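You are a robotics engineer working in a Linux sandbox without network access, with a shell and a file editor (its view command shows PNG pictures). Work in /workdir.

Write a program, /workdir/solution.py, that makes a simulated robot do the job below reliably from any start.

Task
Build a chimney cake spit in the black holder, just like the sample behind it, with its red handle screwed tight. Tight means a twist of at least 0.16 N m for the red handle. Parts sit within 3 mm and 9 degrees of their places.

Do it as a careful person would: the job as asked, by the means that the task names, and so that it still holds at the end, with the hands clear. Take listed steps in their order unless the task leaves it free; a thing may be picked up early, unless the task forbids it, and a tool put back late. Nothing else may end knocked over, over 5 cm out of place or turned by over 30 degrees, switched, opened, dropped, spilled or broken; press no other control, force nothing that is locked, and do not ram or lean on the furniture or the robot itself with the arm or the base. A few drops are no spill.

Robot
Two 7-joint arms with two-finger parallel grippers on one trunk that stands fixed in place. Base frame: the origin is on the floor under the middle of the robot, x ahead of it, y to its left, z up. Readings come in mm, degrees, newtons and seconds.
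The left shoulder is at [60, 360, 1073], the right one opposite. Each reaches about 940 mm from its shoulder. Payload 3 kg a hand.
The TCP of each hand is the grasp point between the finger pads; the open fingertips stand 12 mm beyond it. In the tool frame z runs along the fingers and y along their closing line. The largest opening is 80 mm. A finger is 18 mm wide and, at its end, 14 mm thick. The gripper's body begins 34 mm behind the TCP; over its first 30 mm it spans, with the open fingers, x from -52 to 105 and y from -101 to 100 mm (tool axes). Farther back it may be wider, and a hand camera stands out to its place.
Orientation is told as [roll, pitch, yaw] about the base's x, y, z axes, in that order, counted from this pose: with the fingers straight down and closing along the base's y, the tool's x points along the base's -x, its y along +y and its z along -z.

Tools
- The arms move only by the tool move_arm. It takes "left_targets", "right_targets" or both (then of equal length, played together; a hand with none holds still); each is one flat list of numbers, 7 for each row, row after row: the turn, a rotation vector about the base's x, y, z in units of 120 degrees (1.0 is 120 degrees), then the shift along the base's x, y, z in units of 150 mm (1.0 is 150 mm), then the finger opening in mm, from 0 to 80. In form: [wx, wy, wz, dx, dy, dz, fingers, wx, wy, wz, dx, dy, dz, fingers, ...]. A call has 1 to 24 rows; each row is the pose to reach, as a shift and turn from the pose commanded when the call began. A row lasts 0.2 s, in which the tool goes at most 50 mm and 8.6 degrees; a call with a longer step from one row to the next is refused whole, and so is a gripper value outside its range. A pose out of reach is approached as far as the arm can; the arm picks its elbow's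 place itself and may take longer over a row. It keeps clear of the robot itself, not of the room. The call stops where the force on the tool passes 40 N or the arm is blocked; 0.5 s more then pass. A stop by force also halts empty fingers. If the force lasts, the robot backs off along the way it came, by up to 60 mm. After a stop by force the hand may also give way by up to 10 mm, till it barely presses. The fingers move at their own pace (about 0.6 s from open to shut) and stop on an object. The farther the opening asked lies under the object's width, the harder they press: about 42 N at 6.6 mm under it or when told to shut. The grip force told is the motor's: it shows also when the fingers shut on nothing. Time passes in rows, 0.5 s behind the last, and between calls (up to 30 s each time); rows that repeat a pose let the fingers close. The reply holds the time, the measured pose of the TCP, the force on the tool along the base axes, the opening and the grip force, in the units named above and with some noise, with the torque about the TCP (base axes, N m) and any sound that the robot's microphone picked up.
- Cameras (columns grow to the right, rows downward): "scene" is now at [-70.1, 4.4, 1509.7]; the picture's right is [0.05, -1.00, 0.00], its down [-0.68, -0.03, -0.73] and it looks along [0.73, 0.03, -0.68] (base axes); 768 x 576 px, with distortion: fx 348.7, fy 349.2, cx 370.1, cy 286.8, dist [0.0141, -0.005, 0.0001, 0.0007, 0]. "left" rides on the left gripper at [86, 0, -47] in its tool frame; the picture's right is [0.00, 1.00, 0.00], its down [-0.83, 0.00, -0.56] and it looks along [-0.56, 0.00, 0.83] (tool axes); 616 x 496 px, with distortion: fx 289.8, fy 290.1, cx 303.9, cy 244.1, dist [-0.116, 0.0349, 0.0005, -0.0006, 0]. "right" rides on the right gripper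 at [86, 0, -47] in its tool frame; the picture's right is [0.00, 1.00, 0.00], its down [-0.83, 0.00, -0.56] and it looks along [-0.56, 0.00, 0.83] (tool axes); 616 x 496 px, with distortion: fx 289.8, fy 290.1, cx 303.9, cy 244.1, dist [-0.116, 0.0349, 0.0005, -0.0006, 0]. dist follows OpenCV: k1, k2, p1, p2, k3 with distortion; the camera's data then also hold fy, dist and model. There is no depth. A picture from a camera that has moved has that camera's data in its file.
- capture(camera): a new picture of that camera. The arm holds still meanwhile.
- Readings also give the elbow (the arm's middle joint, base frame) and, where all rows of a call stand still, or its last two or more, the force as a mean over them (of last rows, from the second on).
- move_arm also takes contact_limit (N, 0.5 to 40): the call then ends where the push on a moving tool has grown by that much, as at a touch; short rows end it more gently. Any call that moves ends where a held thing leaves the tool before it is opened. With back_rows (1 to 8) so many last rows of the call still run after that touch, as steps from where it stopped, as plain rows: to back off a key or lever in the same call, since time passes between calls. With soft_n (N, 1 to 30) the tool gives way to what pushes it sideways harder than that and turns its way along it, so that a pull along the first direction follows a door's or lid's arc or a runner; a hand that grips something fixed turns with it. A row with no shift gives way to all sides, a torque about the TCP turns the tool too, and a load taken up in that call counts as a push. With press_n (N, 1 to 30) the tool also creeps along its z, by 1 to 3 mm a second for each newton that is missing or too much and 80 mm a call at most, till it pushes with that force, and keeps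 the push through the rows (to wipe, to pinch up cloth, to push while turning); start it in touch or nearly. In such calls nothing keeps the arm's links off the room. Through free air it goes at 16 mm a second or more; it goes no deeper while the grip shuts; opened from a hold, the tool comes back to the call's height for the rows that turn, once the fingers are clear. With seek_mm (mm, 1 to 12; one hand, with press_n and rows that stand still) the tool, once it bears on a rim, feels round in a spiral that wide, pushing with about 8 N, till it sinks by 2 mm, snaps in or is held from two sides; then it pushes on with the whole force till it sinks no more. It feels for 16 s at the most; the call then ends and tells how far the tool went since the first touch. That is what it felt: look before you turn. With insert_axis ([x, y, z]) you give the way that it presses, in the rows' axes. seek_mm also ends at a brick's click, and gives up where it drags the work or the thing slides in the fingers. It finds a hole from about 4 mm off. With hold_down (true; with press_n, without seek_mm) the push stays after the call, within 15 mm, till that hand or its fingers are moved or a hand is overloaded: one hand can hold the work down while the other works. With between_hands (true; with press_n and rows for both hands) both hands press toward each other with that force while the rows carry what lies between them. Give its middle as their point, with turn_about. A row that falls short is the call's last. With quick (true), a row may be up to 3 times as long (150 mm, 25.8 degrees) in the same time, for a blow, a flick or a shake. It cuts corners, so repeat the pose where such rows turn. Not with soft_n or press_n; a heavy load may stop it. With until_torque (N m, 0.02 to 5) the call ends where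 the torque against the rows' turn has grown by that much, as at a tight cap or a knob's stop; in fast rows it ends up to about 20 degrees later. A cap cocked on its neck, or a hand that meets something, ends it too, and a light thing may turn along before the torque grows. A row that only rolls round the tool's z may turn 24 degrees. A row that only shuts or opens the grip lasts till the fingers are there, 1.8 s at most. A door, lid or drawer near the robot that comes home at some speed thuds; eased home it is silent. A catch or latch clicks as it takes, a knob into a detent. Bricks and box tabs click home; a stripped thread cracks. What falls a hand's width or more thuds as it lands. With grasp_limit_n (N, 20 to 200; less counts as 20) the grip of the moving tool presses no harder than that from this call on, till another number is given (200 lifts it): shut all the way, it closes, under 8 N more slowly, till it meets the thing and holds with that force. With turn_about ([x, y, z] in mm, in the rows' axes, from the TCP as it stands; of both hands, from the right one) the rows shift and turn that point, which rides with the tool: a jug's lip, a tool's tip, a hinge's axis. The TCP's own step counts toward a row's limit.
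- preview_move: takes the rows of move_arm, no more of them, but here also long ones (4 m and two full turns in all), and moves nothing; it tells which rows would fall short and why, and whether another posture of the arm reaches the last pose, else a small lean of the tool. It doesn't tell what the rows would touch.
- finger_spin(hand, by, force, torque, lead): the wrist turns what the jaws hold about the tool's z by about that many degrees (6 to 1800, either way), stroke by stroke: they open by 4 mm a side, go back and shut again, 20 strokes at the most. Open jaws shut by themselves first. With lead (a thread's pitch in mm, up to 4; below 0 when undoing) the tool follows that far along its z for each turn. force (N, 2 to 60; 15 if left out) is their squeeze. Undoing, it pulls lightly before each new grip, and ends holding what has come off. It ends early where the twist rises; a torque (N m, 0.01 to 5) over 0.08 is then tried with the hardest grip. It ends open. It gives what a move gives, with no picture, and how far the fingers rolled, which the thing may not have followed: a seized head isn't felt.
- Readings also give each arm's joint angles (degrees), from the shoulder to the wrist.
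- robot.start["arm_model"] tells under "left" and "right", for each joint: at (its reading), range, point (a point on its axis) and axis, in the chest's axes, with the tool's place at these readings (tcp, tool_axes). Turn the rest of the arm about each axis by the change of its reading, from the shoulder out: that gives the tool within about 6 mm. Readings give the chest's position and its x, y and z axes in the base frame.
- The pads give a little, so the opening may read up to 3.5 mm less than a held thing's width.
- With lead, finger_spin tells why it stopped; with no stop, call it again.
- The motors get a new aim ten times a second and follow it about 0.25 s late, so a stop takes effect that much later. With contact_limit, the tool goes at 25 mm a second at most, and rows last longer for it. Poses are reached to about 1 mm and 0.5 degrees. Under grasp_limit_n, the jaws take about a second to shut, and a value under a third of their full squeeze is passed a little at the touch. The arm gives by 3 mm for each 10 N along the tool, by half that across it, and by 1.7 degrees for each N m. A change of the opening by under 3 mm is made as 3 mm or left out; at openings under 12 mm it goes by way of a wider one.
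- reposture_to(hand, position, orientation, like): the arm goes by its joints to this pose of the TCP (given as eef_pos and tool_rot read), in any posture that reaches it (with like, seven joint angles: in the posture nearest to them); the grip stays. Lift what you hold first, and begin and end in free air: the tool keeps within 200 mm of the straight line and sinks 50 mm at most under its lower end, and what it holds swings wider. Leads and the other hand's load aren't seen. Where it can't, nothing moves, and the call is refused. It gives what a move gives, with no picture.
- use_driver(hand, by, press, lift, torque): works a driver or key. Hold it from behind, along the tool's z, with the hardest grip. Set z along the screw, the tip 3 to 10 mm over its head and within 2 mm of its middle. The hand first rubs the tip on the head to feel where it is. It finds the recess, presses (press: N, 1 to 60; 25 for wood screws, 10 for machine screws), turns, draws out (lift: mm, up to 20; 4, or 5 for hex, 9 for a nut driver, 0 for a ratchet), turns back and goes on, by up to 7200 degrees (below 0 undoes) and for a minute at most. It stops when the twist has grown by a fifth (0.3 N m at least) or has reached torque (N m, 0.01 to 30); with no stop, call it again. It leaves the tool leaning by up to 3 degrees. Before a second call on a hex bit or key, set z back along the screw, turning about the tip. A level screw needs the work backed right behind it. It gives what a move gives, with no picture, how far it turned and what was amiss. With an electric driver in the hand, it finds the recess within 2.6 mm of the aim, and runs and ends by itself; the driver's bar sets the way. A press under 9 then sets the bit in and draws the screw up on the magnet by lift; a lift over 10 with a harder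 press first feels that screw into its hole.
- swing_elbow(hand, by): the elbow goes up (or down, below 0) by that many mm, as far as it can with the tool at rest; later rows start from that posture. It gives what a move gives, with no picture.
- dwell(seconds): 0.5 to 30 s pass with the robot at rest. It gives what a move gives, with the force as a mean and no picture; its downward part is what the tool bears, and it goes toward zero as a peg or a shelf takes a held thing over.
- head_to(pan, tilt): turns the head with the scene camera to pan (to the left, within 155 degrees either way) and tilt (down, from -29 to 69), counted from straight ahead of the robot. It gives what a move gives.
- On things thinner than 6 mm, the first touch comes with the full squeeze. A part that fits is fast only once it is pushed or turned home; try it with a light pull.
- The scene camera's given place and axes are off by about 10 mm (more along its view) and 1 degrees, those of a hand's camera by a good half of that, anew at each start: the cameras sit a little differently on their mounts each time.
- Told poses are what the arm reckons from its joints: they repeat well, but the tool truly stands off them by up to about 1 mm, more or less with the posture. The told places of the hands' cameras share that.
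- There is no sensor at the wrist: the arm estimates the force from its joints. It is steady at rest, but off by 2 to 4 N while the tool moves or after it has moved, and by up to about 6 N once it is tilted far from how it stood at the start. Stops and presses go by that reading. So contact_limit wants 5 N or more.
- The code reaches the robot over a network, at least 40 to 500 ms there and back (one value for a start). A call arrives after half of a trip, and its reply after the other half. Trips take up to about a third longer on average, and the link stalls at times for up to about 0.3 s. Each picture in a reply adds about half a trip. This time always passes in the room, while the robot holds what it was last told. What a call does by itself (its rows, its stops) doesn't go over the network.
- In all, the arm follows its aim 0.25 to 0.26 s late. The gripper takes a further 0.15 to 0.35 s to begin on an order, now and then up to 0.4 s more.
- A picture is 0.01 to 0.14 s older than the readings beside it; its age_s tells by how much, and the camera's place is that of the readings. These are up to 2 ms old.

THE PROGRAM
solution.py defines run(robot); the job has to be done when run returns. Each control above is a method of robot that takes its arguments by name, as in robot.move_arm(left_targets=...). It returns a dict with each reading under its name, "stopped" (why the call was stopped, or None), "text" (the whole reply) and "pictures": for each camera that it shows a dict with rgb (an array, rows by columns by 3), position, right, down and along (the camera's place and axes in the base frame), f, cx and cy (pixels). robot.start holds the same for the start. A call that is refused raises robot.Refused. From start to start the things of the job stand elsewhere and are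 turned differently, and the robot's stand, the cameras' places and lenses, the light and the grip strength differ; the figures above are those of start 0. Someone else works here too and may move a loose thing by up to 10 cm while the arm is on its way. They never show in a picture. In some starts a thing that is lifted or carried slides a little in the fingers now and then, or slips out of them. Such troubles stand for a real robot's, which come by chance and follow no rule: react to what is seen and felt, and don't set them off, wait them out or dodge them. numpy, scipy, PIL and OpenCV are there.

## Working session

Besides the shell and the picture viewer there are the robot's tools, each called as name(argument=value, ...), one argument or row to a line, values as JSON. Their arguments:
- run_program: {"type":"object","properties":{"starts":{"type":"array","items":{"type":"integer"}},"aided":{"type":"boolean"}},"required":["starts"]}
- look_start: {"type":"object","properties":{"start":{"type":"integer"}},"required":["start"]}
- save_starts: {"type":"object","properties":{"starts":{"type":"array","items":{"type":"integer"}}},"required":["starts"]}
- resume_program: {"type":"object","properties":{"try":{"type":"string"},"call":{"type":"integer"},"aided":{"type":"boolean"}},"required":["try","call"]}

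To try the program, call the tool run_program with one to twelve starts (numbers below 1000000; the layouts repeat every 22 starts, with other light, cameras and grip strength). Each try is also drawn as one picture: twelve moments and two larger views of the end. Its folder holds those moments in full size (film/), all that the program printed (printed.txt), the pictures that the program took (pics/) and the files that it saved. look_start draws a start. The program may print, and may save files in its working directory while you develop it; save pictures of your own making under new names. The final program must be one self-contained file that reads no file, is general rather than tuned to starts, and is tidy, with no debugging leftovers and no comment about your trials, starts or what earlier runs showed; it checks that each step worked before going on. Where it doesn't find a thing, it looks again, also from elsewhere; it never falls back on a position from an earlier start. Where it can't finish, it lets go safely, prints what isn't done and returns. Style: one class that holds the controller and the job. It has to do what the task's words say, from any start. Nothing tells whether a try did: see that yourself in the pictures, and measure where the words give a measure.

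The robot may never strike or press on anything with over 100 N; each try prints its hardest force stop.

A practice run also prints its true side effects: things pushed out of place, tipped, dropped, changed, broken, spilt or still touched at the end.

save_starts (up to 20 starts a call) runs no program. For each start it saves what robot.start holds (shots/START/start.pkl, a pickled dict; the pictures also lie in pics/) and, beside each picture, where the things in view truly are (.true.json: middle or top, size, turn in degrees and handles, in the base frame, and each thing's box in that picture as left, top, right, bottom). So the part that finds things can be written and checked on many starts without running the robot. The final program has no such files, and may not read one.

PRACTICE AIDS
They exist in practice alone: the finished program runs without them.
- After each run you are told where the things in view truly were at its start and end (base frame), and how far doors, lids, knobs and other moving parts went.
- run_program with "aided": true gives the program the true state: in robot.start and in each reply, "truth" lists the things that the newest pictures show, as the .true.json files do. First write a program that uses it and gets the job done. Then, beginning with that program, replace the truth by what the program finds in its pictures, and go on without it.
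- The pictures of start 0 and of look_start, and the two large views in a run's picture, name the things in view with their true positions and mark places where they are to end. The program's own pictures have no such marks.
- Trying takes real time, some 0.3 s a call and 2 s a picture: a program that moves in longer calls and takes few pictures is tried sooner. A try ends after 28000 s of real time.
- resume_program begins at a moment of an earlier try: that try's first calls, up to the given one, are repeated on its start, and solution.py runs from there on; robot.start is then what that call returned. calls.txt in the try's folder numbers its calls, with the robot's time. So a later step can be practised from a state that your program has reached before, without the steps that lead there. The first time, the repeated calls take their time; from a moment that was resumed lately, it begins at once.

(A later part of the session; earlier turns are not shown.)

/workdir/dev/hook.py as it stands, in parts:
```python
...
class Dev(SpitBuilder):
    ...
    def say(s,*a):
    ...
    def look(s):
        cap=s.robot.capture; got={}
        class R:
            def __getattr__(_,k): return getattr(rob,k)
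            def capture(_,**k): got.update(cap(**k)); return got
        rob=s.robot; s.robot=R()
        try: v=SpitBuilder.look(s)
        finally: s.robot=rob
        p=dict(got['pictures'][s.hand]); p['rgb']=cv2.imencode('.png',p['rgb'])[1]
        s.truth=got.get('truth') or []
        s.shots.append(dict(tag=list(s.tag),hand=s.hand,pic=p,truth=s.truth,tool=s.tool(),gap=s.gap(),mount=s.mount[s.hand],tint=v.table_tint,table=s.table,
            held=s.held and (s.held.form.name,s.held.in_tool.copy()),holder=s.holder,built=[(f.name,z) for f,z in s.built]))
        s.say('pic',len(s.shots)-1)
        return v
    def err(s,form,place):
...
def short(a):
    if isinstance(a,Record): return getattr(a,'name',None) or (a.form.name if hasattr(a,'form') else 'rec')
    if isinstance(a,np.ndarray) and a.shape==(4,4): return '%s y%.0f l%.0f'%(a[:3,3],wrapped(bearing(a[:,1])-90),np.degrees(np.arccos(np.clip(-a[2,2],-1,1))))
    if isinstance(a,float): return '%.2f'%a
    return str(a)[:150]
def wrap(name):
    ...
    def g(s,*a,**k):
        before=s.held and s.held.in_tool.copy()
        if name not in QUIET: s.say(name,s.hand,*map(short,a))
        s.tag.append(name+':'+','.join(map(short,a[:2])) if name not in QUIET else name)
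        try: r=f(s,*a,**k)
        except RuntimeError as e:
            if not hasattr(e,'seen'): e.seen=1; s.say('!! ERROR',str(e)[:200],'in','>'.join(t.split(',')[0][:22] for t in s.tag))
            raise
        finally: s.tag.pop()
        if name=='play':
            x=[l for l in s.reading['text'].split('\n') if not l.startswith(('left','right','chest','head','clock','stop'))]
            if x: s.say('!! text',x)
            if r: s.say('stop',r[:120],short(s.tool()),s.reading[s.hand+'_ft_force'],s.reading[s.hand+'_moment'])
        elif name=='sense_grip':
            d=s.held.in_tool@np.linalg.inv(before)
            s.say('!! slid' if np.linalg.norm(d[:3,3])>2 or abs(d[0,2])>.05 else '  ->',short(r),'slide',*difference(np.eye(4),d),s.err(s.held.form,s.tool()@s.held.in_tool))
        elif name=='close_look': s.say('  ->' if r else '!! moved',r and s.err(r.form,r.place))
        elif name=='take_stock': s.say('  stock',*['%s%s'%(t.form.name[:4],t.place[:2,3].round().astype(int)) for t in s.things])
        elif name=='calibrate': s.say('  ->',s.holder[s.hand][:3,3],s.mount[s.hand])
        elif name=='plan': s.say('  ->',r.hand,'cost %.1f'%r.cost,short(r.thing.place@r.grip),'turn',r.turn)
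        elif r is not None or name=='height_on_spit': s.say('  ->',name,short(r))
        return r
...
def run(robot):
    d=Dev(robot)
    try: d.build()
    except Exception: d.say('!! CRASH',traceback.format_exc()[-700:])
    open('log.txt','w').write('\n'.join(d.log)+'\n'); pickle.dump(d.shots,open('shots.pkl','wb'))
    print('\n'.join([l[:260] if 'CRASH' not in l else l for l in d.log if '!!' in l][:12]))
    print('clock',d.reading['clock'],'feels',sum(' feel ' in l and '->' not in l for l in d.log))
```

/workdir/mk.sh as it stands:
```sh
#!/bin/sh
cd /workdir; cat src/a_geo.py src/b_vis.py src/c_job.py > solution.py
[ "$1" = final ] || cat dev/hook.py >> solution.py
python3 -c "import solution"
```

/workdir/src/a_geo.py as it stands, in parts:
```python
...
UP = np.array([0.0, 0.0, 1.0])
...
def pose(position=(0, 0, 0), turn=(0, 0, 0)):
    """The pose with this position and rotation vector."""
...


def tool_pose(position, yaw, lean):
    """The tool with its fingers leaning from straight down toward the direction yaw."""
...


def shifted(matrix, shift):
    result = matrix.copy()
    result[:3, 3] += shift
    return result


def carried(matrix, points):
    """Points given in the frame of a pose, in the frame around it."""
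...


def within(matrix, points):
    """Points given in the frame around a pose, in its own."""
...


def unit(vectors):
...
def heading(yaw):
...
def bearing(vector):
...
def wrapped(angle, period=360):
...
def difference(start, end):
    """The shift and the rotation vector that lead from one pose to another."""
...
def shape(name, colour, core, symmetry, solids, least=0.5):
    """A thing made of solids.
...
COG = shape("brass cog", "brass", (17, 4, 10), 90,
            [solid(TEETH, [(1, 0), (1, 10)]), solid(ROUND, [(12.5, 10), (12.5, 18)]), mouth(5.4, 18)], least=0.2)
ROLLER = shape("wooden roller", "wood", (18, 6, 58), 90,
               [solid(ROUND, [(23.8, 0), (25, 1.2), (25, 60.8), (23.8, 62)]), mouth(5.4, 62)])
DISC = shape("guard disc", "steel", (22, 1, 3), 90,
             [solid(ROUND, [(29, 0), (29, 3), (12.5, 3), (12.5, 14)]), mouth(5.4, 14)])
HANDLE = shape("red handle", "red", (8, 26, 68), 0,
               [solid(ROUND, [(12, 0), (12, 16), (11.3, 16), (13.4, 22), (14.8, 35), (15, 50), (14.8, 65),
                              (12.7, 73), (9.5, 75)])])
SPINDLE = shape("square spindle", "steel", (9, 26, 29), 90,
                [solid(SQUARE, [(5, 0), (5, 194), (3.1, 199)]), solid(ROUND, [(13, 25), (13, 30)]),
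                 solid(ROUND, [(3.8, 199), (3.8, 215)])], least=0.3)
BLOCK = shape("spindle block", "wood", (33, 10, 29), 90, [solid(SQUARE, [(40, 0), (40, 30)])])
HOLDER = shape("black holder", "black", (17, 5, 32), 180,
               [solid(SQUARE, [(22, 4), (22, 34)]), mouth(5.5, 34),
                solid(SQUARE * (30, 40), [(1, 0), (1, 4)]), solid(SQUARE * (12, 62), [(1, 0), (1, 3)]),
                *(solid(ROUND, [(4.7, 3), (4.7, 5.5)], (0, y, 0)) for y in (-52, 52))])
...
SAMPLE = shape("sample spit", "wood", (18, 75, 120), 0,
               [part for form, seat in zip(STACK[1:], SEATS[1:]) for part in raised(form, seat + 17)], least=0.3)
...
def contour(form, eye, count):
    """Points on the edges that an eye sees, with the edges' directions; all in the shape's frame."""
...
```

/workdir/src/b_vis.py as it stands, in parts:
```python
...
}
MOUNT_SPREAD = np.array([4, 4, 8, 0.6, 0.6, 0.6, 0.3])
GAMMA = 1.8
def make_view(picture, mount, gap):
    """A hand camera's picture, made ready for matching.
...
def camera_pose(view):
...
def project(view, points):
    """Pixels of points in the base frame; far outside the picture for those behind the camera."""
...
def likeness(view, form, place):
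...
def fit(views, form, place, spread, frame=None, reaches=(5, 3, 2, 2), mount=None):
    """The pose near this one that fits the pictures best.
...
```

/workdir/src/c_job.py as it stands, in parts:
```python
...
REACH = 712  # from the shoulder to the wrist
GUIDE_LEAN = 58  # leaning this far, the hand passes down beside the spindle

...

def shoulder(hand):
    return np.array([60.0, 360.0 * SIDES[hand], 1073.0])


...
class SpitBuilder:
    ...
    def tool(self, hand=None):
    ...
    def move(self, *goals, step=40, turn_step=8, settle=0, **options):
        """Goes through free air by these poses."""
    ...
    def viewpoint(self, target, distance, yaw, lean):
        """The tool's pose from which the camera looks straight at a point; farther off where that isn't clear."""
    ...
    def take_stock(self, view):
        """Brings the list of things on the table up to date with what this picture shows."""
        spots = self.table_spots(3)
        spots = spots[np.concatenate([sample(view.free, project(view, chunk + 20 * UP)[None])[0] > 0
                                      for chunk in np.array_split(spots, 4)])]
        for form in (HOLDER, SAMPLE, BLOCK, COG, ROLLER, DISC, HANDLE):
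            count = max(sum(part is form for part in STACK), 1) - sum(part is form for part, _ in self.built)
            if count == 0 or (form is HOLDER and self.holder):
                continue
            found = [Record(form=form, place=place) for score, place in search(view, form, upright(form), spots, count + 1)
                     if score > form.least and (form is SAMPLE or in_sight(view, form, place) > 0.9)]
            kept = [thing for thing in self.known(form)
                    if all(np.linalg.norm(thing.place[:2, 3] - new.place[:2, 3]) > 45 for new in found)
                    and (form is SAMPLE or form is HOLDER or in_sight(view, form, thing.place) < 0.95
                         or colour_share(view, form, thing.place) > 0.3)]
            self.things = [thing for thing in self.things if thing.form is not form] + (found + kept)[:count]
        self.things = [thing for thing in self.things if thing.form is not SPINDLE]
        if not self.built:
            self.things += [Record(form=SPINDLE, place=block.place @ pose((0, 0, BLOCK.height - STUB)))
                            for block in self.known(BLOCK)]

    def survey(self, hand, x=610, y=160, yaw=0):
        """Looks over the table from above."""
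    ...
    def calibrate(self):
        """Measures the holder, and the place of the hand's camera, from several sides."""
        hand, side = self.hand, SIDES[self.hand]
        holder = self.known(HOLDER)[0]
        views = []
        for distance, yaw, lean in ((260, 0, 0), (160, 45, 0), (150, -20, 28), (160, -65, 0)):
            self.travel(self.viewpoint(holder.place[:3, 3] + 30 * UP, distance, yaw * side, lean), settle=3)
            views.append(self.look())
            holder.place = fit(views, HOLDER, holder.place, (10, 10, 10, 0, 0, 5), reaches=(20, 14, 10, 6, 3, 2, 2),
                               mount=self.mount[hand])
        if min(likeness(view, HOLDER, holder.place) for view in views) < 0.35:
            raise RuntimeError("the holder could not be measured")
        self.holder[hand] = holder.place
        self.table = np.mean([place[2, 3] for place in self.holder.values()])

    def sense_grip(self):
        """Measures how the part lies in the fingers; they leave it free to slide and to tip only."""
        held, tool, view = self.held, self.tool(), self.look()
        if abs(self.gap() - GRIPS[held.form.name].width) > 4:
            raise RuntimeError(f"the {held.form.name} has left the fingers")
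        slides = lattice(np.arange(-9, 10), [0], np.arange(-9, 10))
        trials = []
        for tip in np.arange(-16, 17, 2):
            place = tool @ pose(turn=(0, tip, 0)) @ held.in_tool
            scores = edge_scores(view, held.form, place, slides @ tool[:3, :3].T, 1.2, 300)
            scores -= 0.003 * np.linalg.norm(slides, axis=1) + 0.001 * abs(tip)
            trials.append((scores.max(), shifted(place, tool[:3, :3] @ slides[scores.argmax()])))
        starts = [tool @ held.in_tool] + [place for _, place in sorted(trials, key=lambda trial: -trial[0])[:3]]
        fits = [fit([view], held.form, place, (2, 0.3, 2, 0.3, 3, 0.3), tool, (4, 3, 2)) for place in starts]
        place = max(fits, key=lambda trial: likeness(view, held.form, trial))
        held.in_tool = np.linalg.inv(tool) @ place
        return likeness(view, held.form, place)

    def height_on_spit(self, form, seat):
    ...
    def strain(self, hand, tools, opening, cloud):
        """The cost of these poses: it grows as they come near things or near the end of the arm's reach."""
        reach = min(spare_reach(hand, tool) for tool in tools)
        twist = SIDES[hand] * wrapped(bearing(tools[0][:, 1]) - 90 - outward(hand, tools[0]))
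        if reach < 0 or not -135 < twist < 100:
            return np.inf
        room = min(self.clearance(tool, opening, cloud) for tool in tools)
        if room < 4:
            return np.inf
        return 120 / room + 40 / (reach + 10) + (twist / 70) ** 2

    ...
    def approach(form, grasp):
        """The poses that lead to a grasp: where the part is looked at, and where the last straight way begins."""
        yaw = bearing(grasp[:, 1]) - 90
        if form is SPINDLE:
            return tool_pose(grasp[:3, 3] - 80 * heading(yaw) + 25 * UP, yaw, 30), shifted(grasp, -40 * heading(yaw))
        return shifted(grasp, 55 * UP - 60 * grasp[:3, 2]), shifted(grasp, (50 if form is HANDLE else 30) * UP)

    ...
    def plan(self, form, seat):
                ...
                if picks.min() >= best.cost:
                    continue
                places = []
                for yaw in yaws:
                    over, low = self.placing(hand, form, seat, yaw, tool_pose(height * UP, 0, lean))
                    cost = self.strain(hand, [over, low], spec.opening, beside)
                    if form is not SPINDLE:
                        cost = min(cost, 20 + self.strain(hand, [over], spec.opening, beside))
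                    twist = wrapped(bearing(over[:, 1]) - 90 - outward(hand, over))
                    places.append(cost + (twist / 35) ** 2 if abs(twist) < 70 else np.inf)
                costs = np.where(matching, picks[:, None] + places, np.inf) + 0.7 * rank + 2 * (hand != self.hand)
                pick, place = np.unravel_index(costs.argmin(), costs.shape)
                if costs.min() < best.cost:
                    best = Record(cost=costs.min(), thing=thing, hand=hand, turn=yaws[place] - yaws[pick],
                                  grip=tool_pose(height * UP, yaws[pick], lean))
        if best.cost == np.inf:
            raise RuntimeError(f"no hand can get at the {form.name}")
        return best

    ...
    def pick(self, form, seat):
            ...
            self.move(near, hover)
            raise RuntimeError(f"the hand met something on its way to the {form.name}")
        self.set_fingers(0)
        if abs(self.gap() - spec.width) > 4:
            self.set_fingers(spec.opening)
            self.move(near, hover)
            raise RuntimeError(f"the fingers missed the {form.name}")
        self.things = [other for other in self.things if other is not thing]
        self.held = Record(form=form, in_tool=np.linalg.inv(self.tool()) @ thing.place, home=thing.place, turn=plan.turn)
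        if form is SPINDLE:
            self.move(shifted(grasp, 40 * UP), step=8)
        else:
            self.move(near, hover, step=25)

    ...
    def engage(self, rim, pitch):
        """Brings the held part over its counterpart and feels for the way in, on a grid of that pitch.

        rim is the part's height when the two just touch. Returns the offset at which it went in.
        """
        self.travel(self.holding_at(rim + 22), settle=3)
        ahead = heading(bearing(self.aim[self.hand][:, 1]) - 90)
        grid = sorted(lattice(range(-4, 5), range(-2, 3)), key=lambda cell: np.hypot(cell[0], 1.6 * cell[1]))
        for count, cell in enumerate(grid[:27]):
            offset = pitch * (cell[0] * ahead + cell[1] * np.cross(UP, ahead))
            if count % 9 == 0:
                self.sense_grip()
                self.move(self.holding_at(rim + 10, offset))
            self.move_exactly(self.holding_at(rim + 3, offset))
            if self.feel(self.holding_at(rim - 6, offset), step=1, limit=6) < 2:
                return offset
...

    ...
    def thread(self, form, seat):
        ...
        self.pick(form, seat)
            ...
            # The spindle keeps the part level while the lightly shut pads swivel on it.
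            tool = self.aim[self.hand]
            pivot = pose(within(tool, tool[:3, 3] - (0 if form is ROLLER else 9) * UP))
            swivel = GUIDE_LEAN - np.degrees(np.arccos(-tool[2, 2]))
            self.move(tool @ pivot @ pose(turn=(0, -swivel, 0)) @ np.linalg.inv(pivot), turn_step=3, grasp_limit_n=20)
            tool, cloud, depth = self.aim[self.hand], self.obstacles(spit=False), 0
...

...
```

```bash
cd /workdir && cut -c1-220 runs/019_start0/log.txt
```

```text
   0.0 travel right [ 440. -470. 1070.] y0 l0
   2.6 survey left left
   2.6  travel left [ 610.  160. 1060.] y0 l8
   4.4  pic 0
   4.4    stock blac[779  -2] samp[1069  100] spin[ 888 -107] bras[684 125] wood[782 141] wood[807 222] guar[713 260] guar[ 734 -180] squa[ 888 -107]
   4.4 survey left right
   4.4  travel left [ 440.  470. 1070.] y0 l0
   9.8  travel right [ 610. -160. 1060.] y0 l8
  13.3  pic 1
  13.3    stock blac[772   2] samp[1069  100] spin[ 878 -104] bras[684 125] wood[780 146] wood[807 227] guar[ 725 -175] guar[713 268] red [ 646 -251] squa[ 878 -104]
  13.3 travel right [ 440. -470. 1070.] y0 l0
  18.7 calibrate left
  18.7  travel left [712.4   2.1 938. ] y0 l0
  22.7  pic 2
  22.7  travel left [770.2  -1.5 850.6] y45 l0
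  25.3  pic 3
  25.3  travel left [737.9  12.6 834.2] y-20 l28
  28.6  pic 4
  28.6  travel left [768.7   4.2 856.4] y-65 l0
  31.6  pic 5
  31.6   -> [770.2   0.3 740.3] [-0.3  0.3 -9.3  0.7  0.4  0.5  0.3]
  31.6 survey left left
  31.6  travel left [ 610.   160.  1060.3] y0 l8
  35.0  pic 6
  35.0    stock blac[770   0] samp[1058  101] spin[ 877 -103] bras[676 128] wood[775 144] wood[801 226] guar[707 265] guar[ 724 -177] red [ 646 -251] squa[ 877 -103]
  38.3 travel left [ 440.   470.  1070.3] y0 l0
  40.6 calibrate right
  40.6  travel right [710.1   0.3 938.3] y0 l0
  45.4  pic 7
  45.4  travel right [768.9   5.5 856.5] y-45 l0
  48.0  pic 8
  48.0  travel right [738.9 -13.1 841. ] y20 l28
  51.3  pic 9
  51.3  travel right [768.7  -4.4 857.7] y65 l0
  54.4  pic 10
  54.4   -> [770.2  -0.4 741.3] [-6.2 -2.6 -1.5 -0.3  0.5 -0.4  0.3]
  54.4 survey right right
  54.4  travel right [ 610.  -160.  1060.8] y0 l8
  58.6  pic 11
  58.6    stock blac[770   0] samp[1058  101] spin[ 876 -105] bras[676 128] wood[776 143] wood[802 225] guar[ 724 -178] guar[707 264] red [ 646 -254] squa[ 876 -105]
  62.5 set_spindle right
  62.5  pick right square spindle 0
  62.5   plan right square spindle 0
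  62.5     -> right cost 6.5 [ 876.5 -105.1  860.8] y15 l56 turn 0
  62.5   travel right [ 799.1 -125.3  885.8] y15 l30
  65.1   close_look right square spindle
  65.1    pic 12
  65.1      stock blac[770   0] samp[1058  101] spin[ 877 -105] bras[676 128] wood[776 143] wood[802 225] guar[ 724 -178] guar[707 264] red [ 646 -254] squa[ 877 -105]
  65.1     -> squa at [ 876.6 -105.2  745.8] err [-0.4 -0.2  1.3] yaw -0 tilt 0/0
  68.3   feel right [ 876.6 -105.2  860.8] y15 l56
  70.5     -> feel 0.00
  73.4  engage right 25 0.90
  73.4   travel right [770.5  -0.2 912.9] y-0 l56
  75.8   sense_grip right
  75.8    pic 13
  75.8     -> 0.79 slide [ 1.1  0.1 -1.3] [-0.4 -1.4  0. ] squa at [771.7   0.3 797.4] err [-2.1 -0.4 -0.1] yaw 0 tilt 2/0
  78.6   feel right [772.2  -0.3 885.1] y-0 l55
  81.0     -> feel 0.00
  81.0    -> engage [0. 0. 0.]
  81.0  slide_down right -1 [0. 0. 0.]
  81.0   feel right [772.2  -0.3 865.1] y-0 l55
  83.0     -> feel 0.00
  83.0  release right
  85.5 height_on_spit right square spindle 0
  85.5  travel right [707.7 -32.1 897.8] y27 l28
  87.5  pic 14
  87.5   -> height_on_spit -0.54
  87.5 thread right brass cog 30.00
  87.5  pick right brass cog 30.00
  87.5   plan right brass cog 30.00
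  87.5     -> right cost 11.3 [676.1 127.7 765.8] y4 l20 turn -270
  87.5   travel right [655.6 126.4 877.2] y4 l20
  90.2   close_look right brass cog
  90.2    pic 15
  90.2      stock blac[770   0] samp[1060   99] spin[ 876 -104] bras[677 128] wood[803 225] wood[777 144] guar[708 265] guar[ 724 -178] red [ 646 -254]
  90.2   !! moved None
  90.2   plan right brass cog 30.00
  90.2     -> right cost 11.1 [676.7 127.5 766.3] y19 l20 turn -270
  90.2   travel right [657.3 120.9 877.7] y19 l20
  94.4   close_look right brass cog
  94.4    pic 16
  94.4      stock blac[770   0] samp[1060   99] spin[ 876 -104] bras[677 128] wood[803 225] wood[777 144] guar[708 265] guar[ 724 -178] red [ 646 -254]
  94.4     -> bras at [676.8 127.8 740.8] err [-0.2 -0.2  0.8] yaw 0 tilt 0/0
  97.7   feel right [676.8 127.8 766.3] y19 l20
  99.5     -> feel 0.00
 103.0  engage right 215.00 2.00
 103.0   travel right [ 770.7   -0.4 1012.4] y20 l20
 105.8   sense_grip right
 105.8    pic 17
 105.8     -> 0.45 slide [ 0.1 -0.1 -1. ] [ 0.   0.4 -0. ] bras at [769.2  -0.9 987.7] err [-0.7  0.1  1.7] yaw -0 tilt 0/0
 108.5   feel right [771.1  -0.1 983.5] y20 l20
 110.8     -> feel 0.00
 110.8    -> engage [0. 0. 0.]
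 110.8  slide_down right 168.84 [0. 0. 0.]
 110.8   feel right [771.1  -0.1 943.3] y20 l20
 114.2     -> feel 0.00
 117.5  feel right [765.9  -1.9 805.4] y20 l58
 124.3    -> feel 0.00
 124.3  release right
 127.4   !! ERROR the arm fell short in thread:brass cog>release:
 127.4 !! CRASH tion.py", line 1045, in run
    try: d.build()
         ~~~~~~~^^
  File "solution.py", line 971, in build
    self.thread(form, seat)
    ~~~~~~~~~~~^^^^^^^^^^^^
  File "solution.py", line 1021, in g
    try: r=f(s,*a,**k)
           ~^^^^^^^^^^
  File "solution.py", line 908, in thread
    self.release()
    ~~~~~~~~~~~~^^
  File "solution.py", line 1021, in g
    try: r=f(s,*a,**k)
           ~^^^^^^^^^^
  File "solution.py", line 879, in release
    self.move(self.aim[self.hand] @ pose((0, 0, -65)), step=20)
    ~~~~~~~~~^^^^^^^^^^^^^^^^^^^^^^^^^^^^^^^^^^^^^^^^^^^^^^^^^^
  File "solution.py", line 507, in move
    raise RuntimeError("the arm fell short")
RuntimeError: the arm fell short
```

```bash
cd /workdir && tail -5 runs/019_start0/calls.txt | cut -c1-300; python3 - <<'E'
s=open('dev/hook.py').read()
s=s.replace("""            if x: s.say('!! text',x)
""","""            if x: s.say('!! text',x)
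            if not r and np.linalg.norm(difference(s.tool(),s.aim[s.hand])[0])>3: s.say('!! off',*difference(s.aim[s.hand],s.tool()),s.reading[s.hand+'_joint angles'],s.reading[s.hand+'_elbow'],s.reading[s.hand+'_ft_force'])
""").replace("s.say('pic',len(s.shots)-1)","s.say('pic',len(s.shots)-1,np.round(s.reading[s.hand+'_joint angles']).astype(int))")
open('dev/hook.py','w').write(s)
E
./mk.sh
```

```text
62 122.3 s move_arm
63 124.3 s move_arm
64 125.3 s move_arm
65 126.6 s move_arm
66 127.4 s move_arm
```

View /workdir/runs/019_start0/film.png

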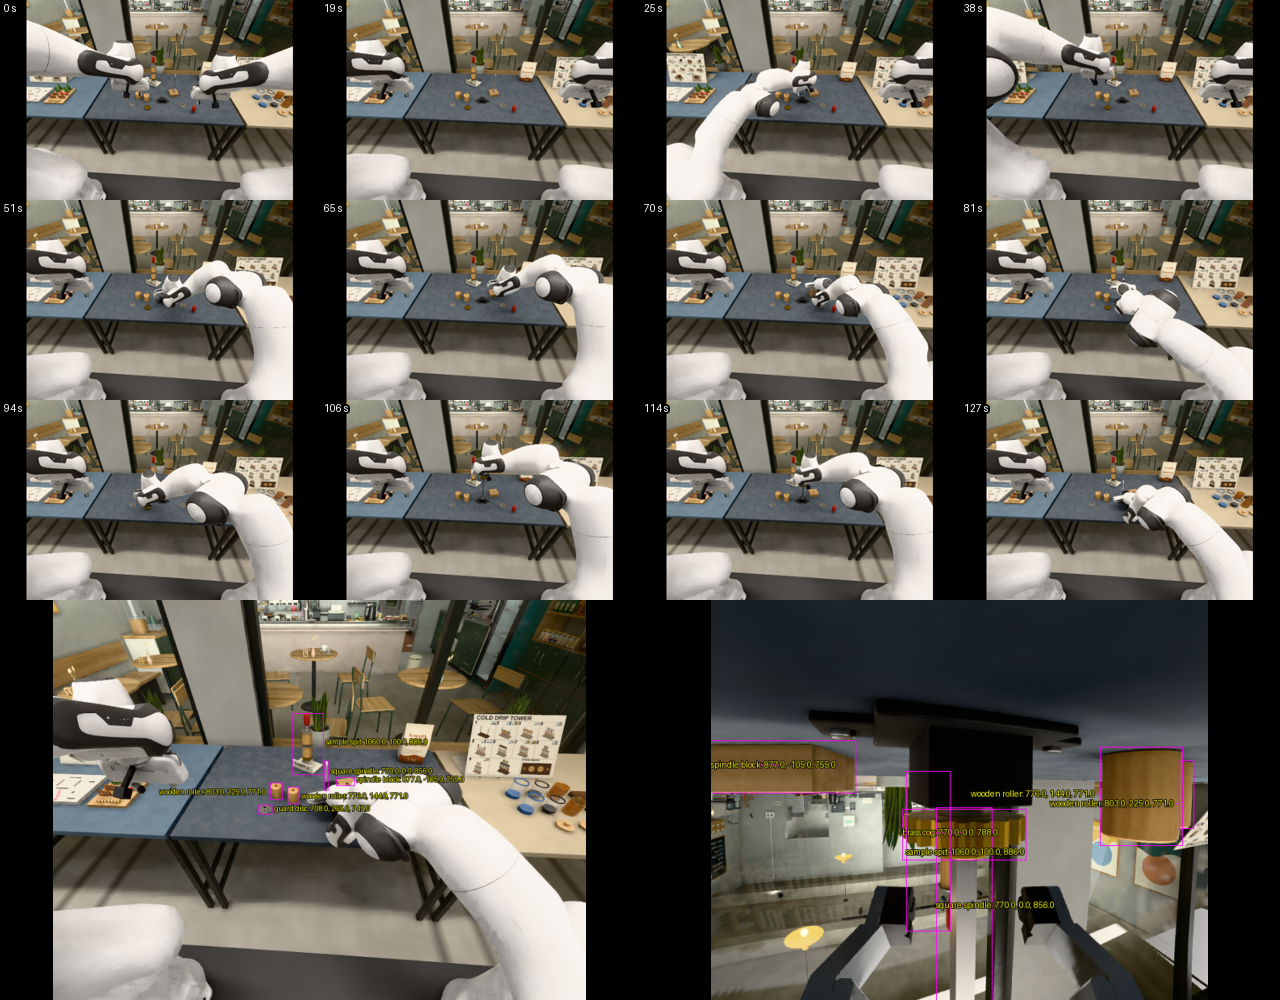

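run_program(
  starts=[0,1],
  aided=true,
)

```text
start 0: the program ran to its end; ended at 133 s after 69 calls; force stops 0; side effects: none; picture: runs/020_start0/film.png
truly, at the start (base frame, mm): square spindle middle [877.0, -105.0, 852.0], turned -75.0 degrees; brass cog middle [677.0, 128.0, 749.0], turned -91.0 degrees; wooden roller middle [776.0, 144.0, 771.0], turned -106.0 degrees; guard disc middle [723.0, -177.0, 747.0], turned -41.0 degrees; wooden roller middle [803.0, 225.0, 771.0], turned -124.0 degrees; guard disc middle [708.0, 265.0, 747.0], turned -126.0 degrees; red handle middle [645.0, -254.0, 777.0], turned -97.0 degrees
truly, at the end (base frame, mm): square spindle middle [770.0, 0.0, 856.0], turned -90.0 degrees; brass cog middle [770.0, 0.0, 788.0], turned -85.0 degrees; wooden roller middle [776.0, 144.0, 771.0], turned -106.0 degrees; guard disc middle [723.0, -177.0, 747.0], turned -41.0 degrees; wooden roller middle [803.0, 225.0, 771.0], turned -124.0 degrees; guard disc middle [708.0, 265.0, 747.0], turned -126.0 degrees; red handle middle [645.0, -254.0, 777.0], turned -97.0 degrees; spindle block middle [877.0, -105.0, 755.0], turned -75.0 degrees; sample spit middle [1060.0, 100.0, 886.0], turned -121.0 degrees
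  91.7   !! moved None
 131.9   !! off [ 17.5   6.9 -10.4] [-0.2  0.3  0.2] [47.8, 58.3, -24.3, 101.8, 1.1, -32.6, 23.8] [291.9, -154.1, 1175.1] [-1.6, -1.0, -0.7]
 132.7   !! off [ 17.2   6.5 -10.3] [-0.1  0.1 -0.1] [46.2, 61.6, -23.6, 96.1, 1.1, -30.4, 23.9] [300.8, -156.2, 1157.0] [-1.3, -0.6, -0.8]
 132.7   !! ERROR the arm fell short in thread:brass cog>release:
 132.7 !! CRASH tion.py", line 1046, in run
    try: d.build()
         ~~~~~~~^^
  File "solution.py", line 971, in build
    self.thread(form, seat)
    ~~~~~~~~~~~^^^^^^^^^^^^
  File "solution.py", line 1021, in g
    try: r=f(s,*a,**k)
           ~^^^^^^^^^^
  File "solution.py", line 908, in thread
    self.release()
    ~~~~~~~~~~~~^^
  File "solution.py", line 1021, in g
    try: r=f(s,*a,**k)
           ~^^^^^^^^^^
  File "solution.py", line 879, in release
    self.move(self.aim[self.hand] @ pose((0, 0, -65)), step=20)
    ~~~~~~~~~^^^^^^^^^^^^^^^^^^^^^^^^^^^^^^^^^^^^^^^^^^^^^^^^^^
  File "solution.py", line 507, in move
    raise RuntimeError("the arm fell short")
RuntimeError: the arm fell short

clock 132.7 feels 7

start 1: the program ran to its end; ended at 487 s after 257 calls; force stops 0; side effects: none; picture: runs/020_start1/film.png
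truly, at the start (base frame, mm): square spindle middle [825.0, -134.0, 852.0], turned -124.0 degrees; brass cog middle [674.0, 93.0, 749.0], turned -74.0 degrees; wooden roller middle [801.0, 110.0, 771.0], turned -109.0 degrees; guard disc middle [643.0, -44.0, 747.0], turned -83.0 degrees; wooden roller middle [801.0, 296.0, 771.0], turned -134.0 degrees; guard disc middle [662.0, 292.0, 747.0], turned -101.0 degrees; red handle middle [734.0, -215.0, 777.0], turned -76.0 degrees; sample spit middle [951.0, 229.0, 886.0], turned -72.0 degrees; spindle block middle [825.0, -134.0, 755.0], turned -124.0 degrees
truly, at the end (base frame, mm): brass cog middle [770.0, 0.0, 788.0], turned -1.0 degrees; wooden roller middle [770.0, -1.0, 904.0], turned -93.0 degrees; guard disc middle [770.0, -1.0, 942.0], turned -90.0 degrees; wooden roller middle [770.0, -1.0, 828.0], turned 178.0 degrees; guard disc middle [770.0, -1.0, 866.0], turned -93.0 degrees; red handle middle [770.0, -1.0, 987.0], turned -88.0 degrees
 175.9   !! slid 0.74 slide [-1.5 -0.2  0.7] [ 0.7  3.7 -0.3] wood at [767.4   0.5 986.4] err [-0.7 -0.1  0.3] yaw 0 tilt 4/0
 199.5   !! off [ 0.5 -0.3  3.8] [-0.2 -0.2  0.1] [8.9, 59.1, 21.7, 93.6, -5.1, -26.2, -19.7] [362.1, 282.0, 1169.9] [-2.1, 2.5, 7.1]
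 200.9   !! off [ 0.5 -0.4  3.8] [-0.2 -0.1  0.1] [8.9, 59.0, 21.6, 93.6, -5.0, -26.1, -19.7] [362.1, 282.0, 1169.9] [-1.9, 1.8, 1.2]
 284.5   !! off [-0.2 -0.4  3.3] [-0.3 -0.3  0.2] [45.6, 49.3, -23.4, 98.2, -1.7, -22.0, 21.6] [285.9, 176.1, 1221.0] [-0.9, 1.7, 5.8]
 286.1   !! off [-0.2 -0.5  3.4] [-0.2 -0.3  0.3] [45.6, 49.3, -23.4, 98.2, -1.7, -21.8, 21.6] [285.0, 175.9, 1222.0] [-1.0, 1.3, 1.6]
 336.3   !! slid 0.68 slide [ 0.5 -0.5 -2.1] [-0.2  1.   0.2] red  at [767.7   0.8 987.1] err [-1.   0.3  0.6] yaw 0 tilt 1/0
clock 486.7 feels 29
```

```bash
cd /workdir && grep -v "stock\|travel\|pic \| feel [lr]\|feel 0.00\|release\|slide_down\|engage\|survey\| pick \| plan \|close_look" runs/020_start1/log.txt | cut -c1-230
```

```text
  18.5 calibrate left
  31.6   -> [769.7  -0.3 740.1] [ 0.1  4.6 -5.3 -0.5  0.3 -0.4  0.6]
  41.8 calibrate right
  55.2   -> [770.1  -0.1 739.6] [ 1.2 -3.8 -8.4 -0.3 -0.1 -0.6  0.2]
  63.2 set_spindle right
  63.2     -> right cost 7.5 [ 823.3 -134.2  874.9] y-34 l56 turn -270
  65.6     -> squa at [ 825.1 -133.5  744.9] err [0.1 0.5 0.4] yaw 0 tilt 0/0
  77.3   sense_grip right
  77.3     -> 0.73 slide [ 0.5 -0.2  0.8] [ 0.4 -0.8 -0.4] squa at [771.8  -1.6 794.6] err [ 0.5  0.6 -0.9] yaw 0 tilt 1/0
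  82.2    stop stopped in row 9 (right hand): the force on the tool changed by as much as was asked; the commanded pose now lies on the [769.2  -0.4 904.3] y0 l55 [0.8, 1.5, -1.7] [-0.07, -0.26, -0.14]
  82.2     -> feel 5.46
  86.5    stop stopped in row 8 (right hand): the force on the tool changed by as much as was asked; the commanded pose now lies on the [768.   -0.5 904.2] y0 l55 [0.7, 1.0, -1.7] [0.0, -0.37, -0.07]
  86.5     -> feel 5.36
  98.4 height_on_spit right square spindle 0
 100.4   -> height_on_spit -0.19
 100.4 thread right brass cog 30.00
 107.2     -> right cost 12.5 [670.8  90.1 765.4] y-13 l20 turn -270
 110.3     -> bras at [673.6  92.7 739.9] err [-0.4 -0.3 -0.1] yaw 0 tilt 0/0
 125.8   sense_grip right
 125.8     -> 0.49 slide [ 0.   0.8 -0.1] [ 0.   0.3 -0.3] bras at [769.1   0.3 985.4] err [ 0.1 -0.6  0.4] yaw 1 tilt 0/0
 146.7 height_on_spit right brass cog 30.00
 148.9   -> height_on_spit 0.34
 156.4 thread right wooden roller 48.00
 156.4     -> left cost 8.9 [794.8 291.4 793.9] y6 l25 turn 0
 164.2     -> wood at [800.8 295.7 739.9] err [-0.2 -0.3 -0.1] yaw -0 tilt 0/0
 175.9   sense_grip left
 175.9   !! slid 0.74 slide [-1.5 -0.2  0.7] [ 0.7  3.7 -0.3] wood at [767.4   0.5 986.4] err [-0.7 -0.1  0.3] yaw 0 tilt 4/0
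 184.5    stop stopped in row 15 (left hand): the force on the tool changed by as much as was asked; the commanded pose now lies on the [767.6   1.  975.5] y-30 l29 [-2.0, 1.6, 1.0] [0.0, -0.11, 0.14]
 184.5     -> feel 33.39
 187.6    stop stopped in row 4 (left hand): the force on the tool changed by as much as was asked; the commanded pose now lies on the  [767.6   0.8 975.5] y-24 l29 [-1.5, 1.2, 0.5] [-0.15, 0.0, 0.05]
 187.6     -> feel 33.39
 199.5   !! off [ 0.5 -0.3  3.8] [-0.2 -0.2  0.1] [8.9, 59.1, 21.7, 93.6, -5.1, -26.2, -19.7] [362.1, 282.0, 1169.9] [-2.1, 2.5, 7.1]
 200.9   !! off [ 0.5 -0.4  3.8] [-0.2 -0.1  0.1] [8.9, 59.0, 21.6, 93.6, -5.0, -26.1, -19.7] [362.1, 282.0, 1169.9] [-1.9, 1.8, 1.2]
 202.2 height_on_spit left wooden roller 48.00
 204.0   -> height_on_spit 0.27
 210.0 thread left guard disc 110.00
 210.0     -> left cost 5.7 [661.6 292.2 758.2] y-27 l20 turn 90
 213.0     -> guar at [661.3 291.7 739.9] err [-0.7 -0.3 -0.1] yaw -0 tilt 0/0
 225.5   sense_grip left
 225.5     -> 0.50 slide [ 0.6 -0.8 -1.1] [-0.1 -0.2  0. ] guar at [768.6  -0.8 986.8] err [-1.5  0.2  0.8] yaw -0 tilt 0/0
 243.1   stop stopped in row 14 (left hand): the force on the tool changed by as much as was asked; the commanded pose now lies on the [765.9   0.8 876.1] y-20 l58 [-2.0, 1.8, 2.1] [-0.2, 0.21, 0.23]
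 243.1    -> feel 3.91
 245.7 height_on_spit left guard disc 110.00
 247.4   -> height_on_spit 0.07
 249.6 thread left wooden roller 124.00
 249.6     -> left cost 6.7 [801.3 109.3 793.9] y-49 l35 turn 90
 255.2     -> wood at [801.2 109.5 739.9] err [ 0.2 -0.5 -0.1] yaw -0 tilt 0/0
 270.0   sense_grip left
 270.0     -> 0.80 slide [ 0.5 -0.3 -0.8] [-0.1 -0.3  0. ] wood at [768.7  -0.6 986.9] err [-0.6  0.4  0.9] yaw 0 tilt 1/0
 284.5   !! off [-0.2 -0.4  3.3] [-0.3 -0.3  0.2] [45.6, 49.3, -23.4, 98.2, -1.7, -22.0, 21.6] [285.9, 176.1, 1221.0] [-0.9, 1.7, 5.8]
 286.1   !! off [-0.2 -0.5  3.4] [-0.2 -0.3  0.3] [45.6, 49.3, -23.4, 98.2, -1.7, -21.8, 21.6] [285.0, 175.9, 1222.0] [-1.0, 1.3, 1.6]
 287.5 height_on_spit left wooden roller 124.00
 289.2   -> height_on_spit -0.03
 291.4 thread left guard disc 186.00
 291.4     -> left cost 5.7 [642.6 -43.3 758.2] y-19 l20 turn 90
 296.8     -> guar at [642.6 -44.2 739.9] err [-0.4 -0.2 -0.1] yaw 0 tilt 0/0
 308.1   sense_grip left
 308.1     -> 0.53 slide [ 0.9 -0.9 -1.1] [-0.3  0.2  0.1] guar at [768.2  -0.8 986.8] err [-1.8  0.2  0.8] yaw 0 tilt 0/0
 317.5 height_on_spit left guard disc 186.00
 318.9   -> height_on_spit None
 321.0 set_handle left 201.00
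 321.0     -> left cost 38.4 [ 732.9 -212.8  789.9] y-19 l45 turn -10
 325.6     -> red  at [ 735.2 -215.3  739.9] err [ 1.2 -0.3  0.4] yaw 0 tilt 0/0
 336.3   sense_grip left
 336.3   !! slid 0.68 slide [ 0.5 -0.5 -2.1] [-0.2  1.   0.2] red  at [767.7   0.8 987.1] err [-1.   0.3  0.6] yaw 0 tilt 1/0
 346.1 height_on_spit left red handle 201.00
 347.6   -> height_on_spit 4.69
 352.4 screw left 201.00
 410.1  stop stopped in row 3 (left hand): the torque grew by the amount asked; the commanded pose is now the measured one [ 769.3   -0.4 1000.8] y22 l1 [-0.7, 1.2, 1.3] [-0.14, -0.16, -0.03]
 467.5  stop stopped in row 9 (left hand): the torque grew by the amount asked; the commanded pose is now the measured one [768.8   0.2 999. ] y-94 l1 [-1.5, 1.3, 0.3] [-0.17, -0.11, -0.03]
 476.9  stop stopped in row 12 (left hand): the torque grew by the amount asked; the commanded pose is now the measured one [ 769.6   -0.3 1000.1] y-48 l2 [-1.4, 2.5, 2.4] [-0.3, 0.0, 0.22]
 481.8 height_on_spit left red handle 201.00
 483.2   -> height_on_spit -0.82
```

```bash
cd /workdir && cat > dev/lib.py <<'E'
import pickle,time,sys,glob,json
exec(open('/workdir/src/a_geo.py').read()+open('/workdir/src/b_vis.py').read()+open('/workdir/src/c_job.py').read())
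np.set_printoptions(precision=2,suppress=True,linewidth=170)
FORMS={f.name:f for f in (COG,ROLLER,DISC,HANDLE,SPINDLE,BLOCK,HOLDER,SAMPLE)}
def load(run): return pickle.load(open(glob.glob(f'/workdir/runs/{run}/shots.pkl')[0],'rb'))
def vw(x):
    p=dict(x['pic']); p['rgb']=cv2.imdecode(p['rgb'],1)
    v=make_view(p,x['mount'],None if x['held'] else x['gap']); v.table_tint=x['tint']; v.rgb=p['rgb']
    return v
def draw(v,items,sc=1,crop=None):
    im=cv2.resize(np.ascontiguousarray(v.rgb[...,::-1]),None,fx=sc,fy=sc,interpolation=cv2.INTER_CUBIC)
    for i,(form,pl) in enumerate(items):
        P,_=contour(form,within(pl,camera_pose(v)[:3,3]),500)
        uv=(project(v,carried(pl,P))+.5)*sc-.5
        for u in np.rint(uv).astype(int):
            if 0<=u[0]<im.shape[1] and 0<=u[1]<im.shape[0]: im[u[1],u[0]]=[(0,255,0),(255,0,255),(255,255,0)][i%3]
    if crop:
        c=(uv.min(0)+uv.max(0))/2; im=cv2.getRectSubPix(im,(crop,crop),tuple(np.rint(c)+.5*(crop%2==0)))
    return im
def sheet(ims,cols,f='/workdir/dev/a.png'):
    ims=list(ims)
    while len(ims)%cols: ims.append(ims[0]*0)
    cv2.imwrite(f,np.vstack([np.hstack(ims[i:i+cols]) for i in range(0,len(ims),cols)]))
E
cat > dev/t5.py <<'E'
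exec(open('dev/lib.py').read())
S=load('020_start1'); ims=[]
for x in S:
    if x['held']:
        f=FORMS[x['held'][0]]; v=vw(x); p=x['tool']@x['held'][1]
        q=fit([v],f,p,(2,.3,2,.3,3,.3),x['tool'],(4,3,2))
        print(f.name,likeness(v,f,p),likeness(v,f,q),*difference(p,q))
        ims.append(draw(v,[(f,p)],1 if f is SPINDLE else 2,470))
x=[x for x in S if 'height_on_spit:guard' in x['tag'][0]][-1]; v=vw(x); p=x['holder']['left']@pose((0,0,195))
ims.append(draw(v,[(DISC,p)],3,470)); print(likeness(v,DISC,p))
sheet(ims,4)
E
python3 dev/t5.py; grep -A3 "^ 32[01]" runs/020_start1/log.txt | cut -c1-200 | head -20
```

```text
square spindle 0.4490316261864533 0.731912706728402 [ 2.2  -1.31 -0.87] [-0.51 -0.8  -0.11]
brass cog 0.30812354923554236 0.49408126224883137 [-0.73  0.19  0.12] [-0.36  0.07  0.25]
wooden roller 0.5969550760204178 0.6700713622882862 [-0.63 -0.38  0.23] [ 0.08 -0.08 -0.01]
guard disc 0.3162239788756366 0.4991879022212933 [-1.07 -0.4   0.85] [ 0.02 -0.27  0.02]
wooden roller 0.7672441664773566 0.8045196570472111 [-0.66 -0.09  0.33] [-0.05 -0.28  0.03]
guard disc 0.3651056680126347 0.5269157772802833 [-1.47 -0.08  0.72] [0.37 0.03 0.02]
red handle 0.47923540170644136 0.6400075206348561 [-1.39  0.52  0.84] [-0.09 -0.48  0.01]
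0.45149813996992805
 321.0  pic 35 [ 13   3   7 118  -5  51  24]
 321.0    stock blac[770   0] samp[762   4] spin[ 824 -133] red [ 733 -213]
 321.0 set_handle left 201.00
 321.0  pick left red handle 201.00
 321.0   plan left red handle 201.00
 321.0     -> left cost 38.4 [ 732.9 -212.8  789.9] y-19 l45 turn -10
 321.0   travel left [ 692.7 -199.3  887.3] y-19 l45
 325.6   close_look left red handle
 325.6    pic 36 [ 47  55 -10  74 -48  14  69]
 325.6      stock blac[770   0] samp[762   4] spin[ 825 -134] red [ 735 -215]
```

View /workdir/dev/a.png

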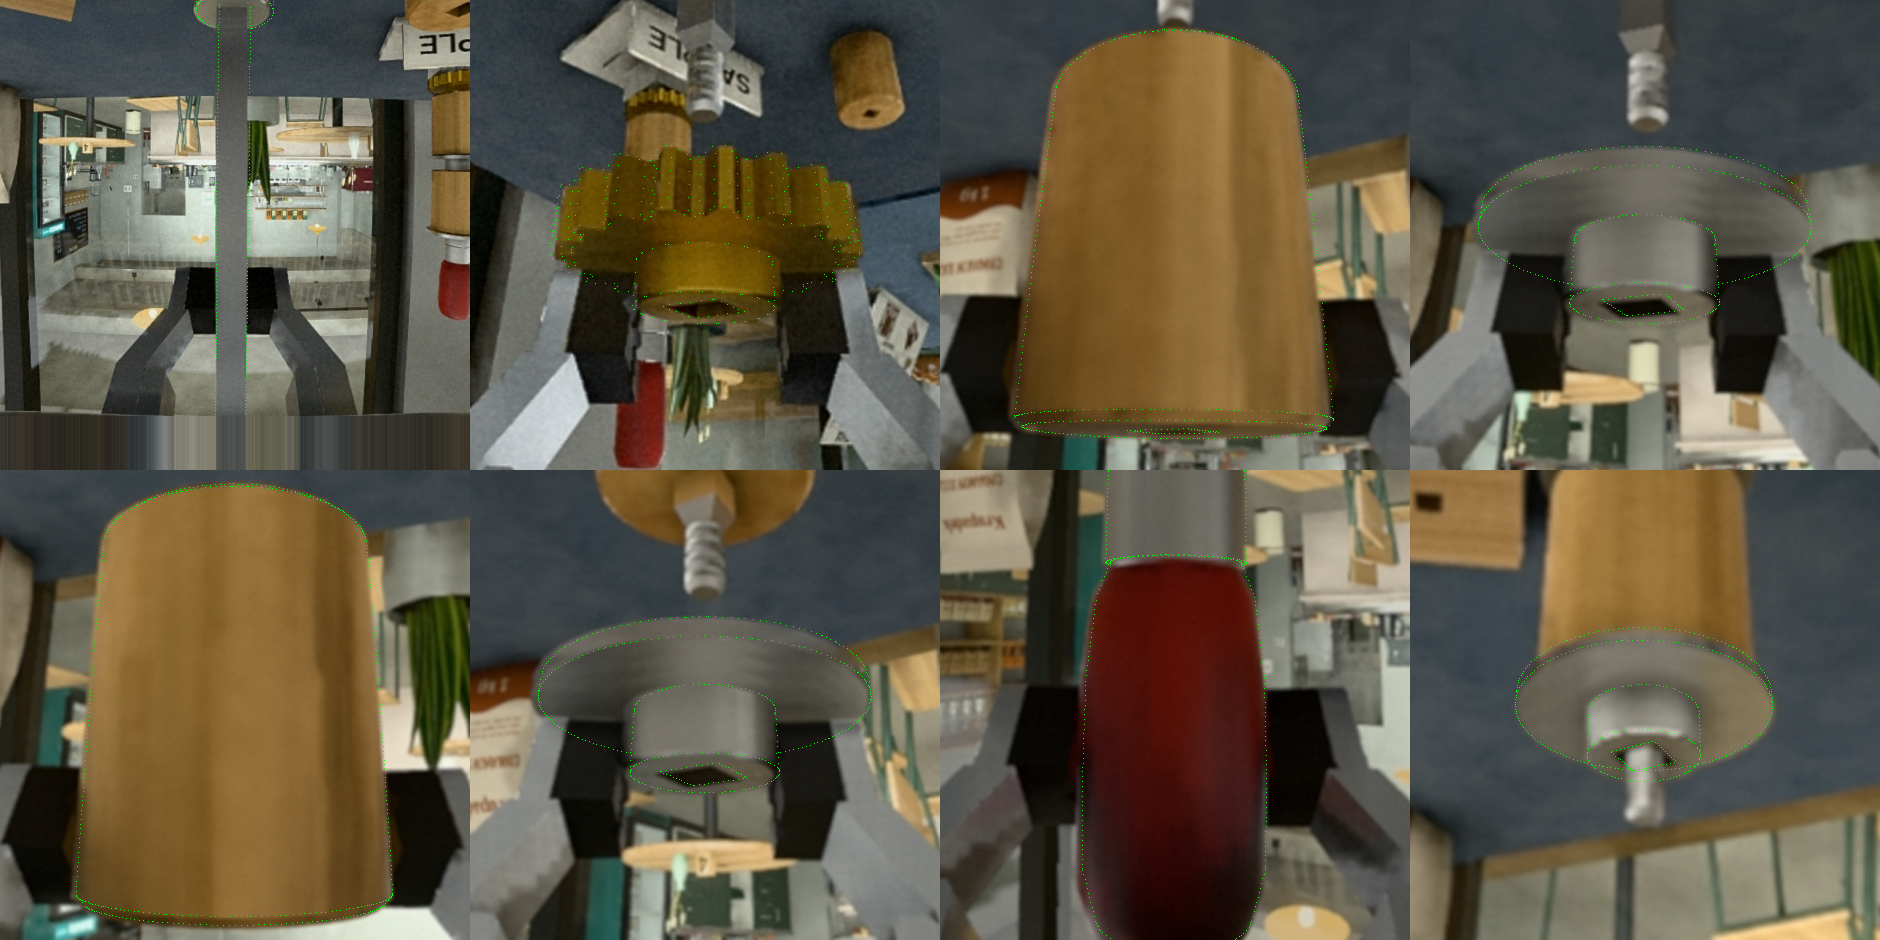

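```bash
cd /workdir && python3 - <<'E'
s=open('src/c_job.py').read()
def rep(a,b):
    global s
    assert s.count(a)==1,(a,s.count(a)); s=s.replace(a,b)
rep("""            if count == 0 or (form is HOLDER and self.holder):""","""            if count == 0 or (form is HOLDER and self.holder) or (form is SAMPLE and self.built):""")
rep("""        self.move(self.aim[self.hand] @ pose((0, 0, -65)), step=20)

    def set_spindle""","""        tool = self.aim[self.hand]
        self.move(tool_pose(tool[:3, 3] + 45 * UP - 50 * heading(yaw_of(tool)), yaw_of(tool), min(lean_of(tool), 38)), step=15)

    def set_spindle""")
rep("""        starts = [tool @ held.in_tool] + [place for _, place in sorted(trials, key=lambda trial: -trial[0])[:3]]
        fits = [fit([view], held.form, place, (2, 0.3, 2, 0.3, 3, 0.3), tool, (4, 3, 2)) for place in starts]
        place = max(fits, key=lambda trial: likeness(view, held.form, trial))
        held.in_tool = np.linalg.inv(tool) @ place
        return likeness(view, held.form, place)
""","""        starts = [place for _, place in sorted(trials, key=lambda trial: -trial[0])[:3]]
        fits = [fit([view], held.form, place, (2, 0.3, 2, 0.3, 3, 0.3), tool, (4, 3, 2)) for place in starts]
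        place = max(fits, key=lambda trial: likeness(view, held.form, trial))
        still = fit([view], held.form, tool @ held.in_tool, (0.3, 0.3, 0.3, 0.3, 0, 0.3), tool, (4, 3, 2))
        if likeness(view, held.form, place) > likeness(view, held.form, still) + 0.1 or np.linalg.norm(difference(still, tool @ held.in_tool)[0]) > 2.5:
            held.in_tool = between_pads(np.linalg.inv(tool) @ place)
        return likeness(view, held.form, place), likeness(view, held.form, still)
""")
rep("in_tool=np.linalg.inv(self.tool()) @ thing.place","in_tool=between_pads(np.linalg.inv(self.tool()) @ thing.place)")
rep("""def shoulder(hand):""",'''def between_pads(in_tool):
    """A part's pose in the tool frame, with its axis brought midway between the fingers."""
    axis = in_tool[:3, 2]
    result = pose(turn=np.degrees(np.cross(axis, unit(axis * (1, 0, 1))))) @ in_tool
    result[1, 3] = 0
    return result


def shoulder(hand):''')
s=s.replace("bearing(tools[0][:, 1]) - 90","yaw_of(tools[0])").replace("bearing(grasp[:, 1]) - 90","yaw_of(grasp)").replace("bearing(over[:, 1]) - 90","yaw_of(over)").replace("bearing(self.aim[self.hand][:, 1]) - 90","yaw_of(self.aim[self.hand])").replace("np.degrees(np.arccos(-tool[2, 2]))","lean_of(tool)")
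rep("2 * (hand != self.hand)","0.5 * (hand != self.hand)")
rep("GUIDE_LEAN = 58","GUIDE_LEAN = 57")
rep("((260, 0, 0), (160, 45, 0), (150, -20, 28), (160, -65, 0))","((260, 0, 0), (160, 50, 0), (120, -20, 25), (130, 10, 45), (160, -70, 0))")
rep("self.viewpoint(holder.place[:3, 3] + 30 * UP,","self.viewpoint(holder.place[:3, 3] + (30 + 0.5 * lean) * UP,")
open('src/c_job.py','w').write(s)
s=open('src/a_geo.py').read()
rep("def shifted(matrix","""def yaw_of(tool):
    return wrapped(bearing(tool[:, 1]) - 90)


def lean_of(tool):
    return np.degrees(np.arctan2(-tool[2, 0], -tool[2, 2]))


def shifted(matrix""")
open('src/a_geo.py','w').write(s)
s=open('src/b_vis.py').read()
rep("0.6, 0.6, 0.6, 0.3]","0.6, 0.6, 0.6, 0.02]")
open('src/b_vis.py','w').write(s)
s=open('dev/hook.py').read()
rep("""s.err(s.held.form,s.tool()@s.held.in_tool))""","""s.err(s.held.form,s.tool()@s.held.in_tool),'NOM',s.err(s.held.form,s.tool()@before).split('err')[-1])""")
rep("""    if isinstance(a,float)""","""    if isinstance(a,tuple): return ' '.join(map(short,a))
    if isinstance(a,float)""")
rep("""    except Exception: d.say('!! CRASH',traceback.format_exc()[-700:])
""","""    except RuntimeError:
        try:
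            robot.dwell(seconds=5); d.held=None; d.survey(d.hand); d.say('!! after',[(t['name'][:5],t['centre'],t['tilt']) for t in d.truth if t['tilt']])
        except Exception: pass
    except Exception: d.say('!! CRASH',traceback.format_exc()[-700:])
""")
open('dev/hook.py','w').write(s)
E
./mk.sh
```

```text
(no output)
```

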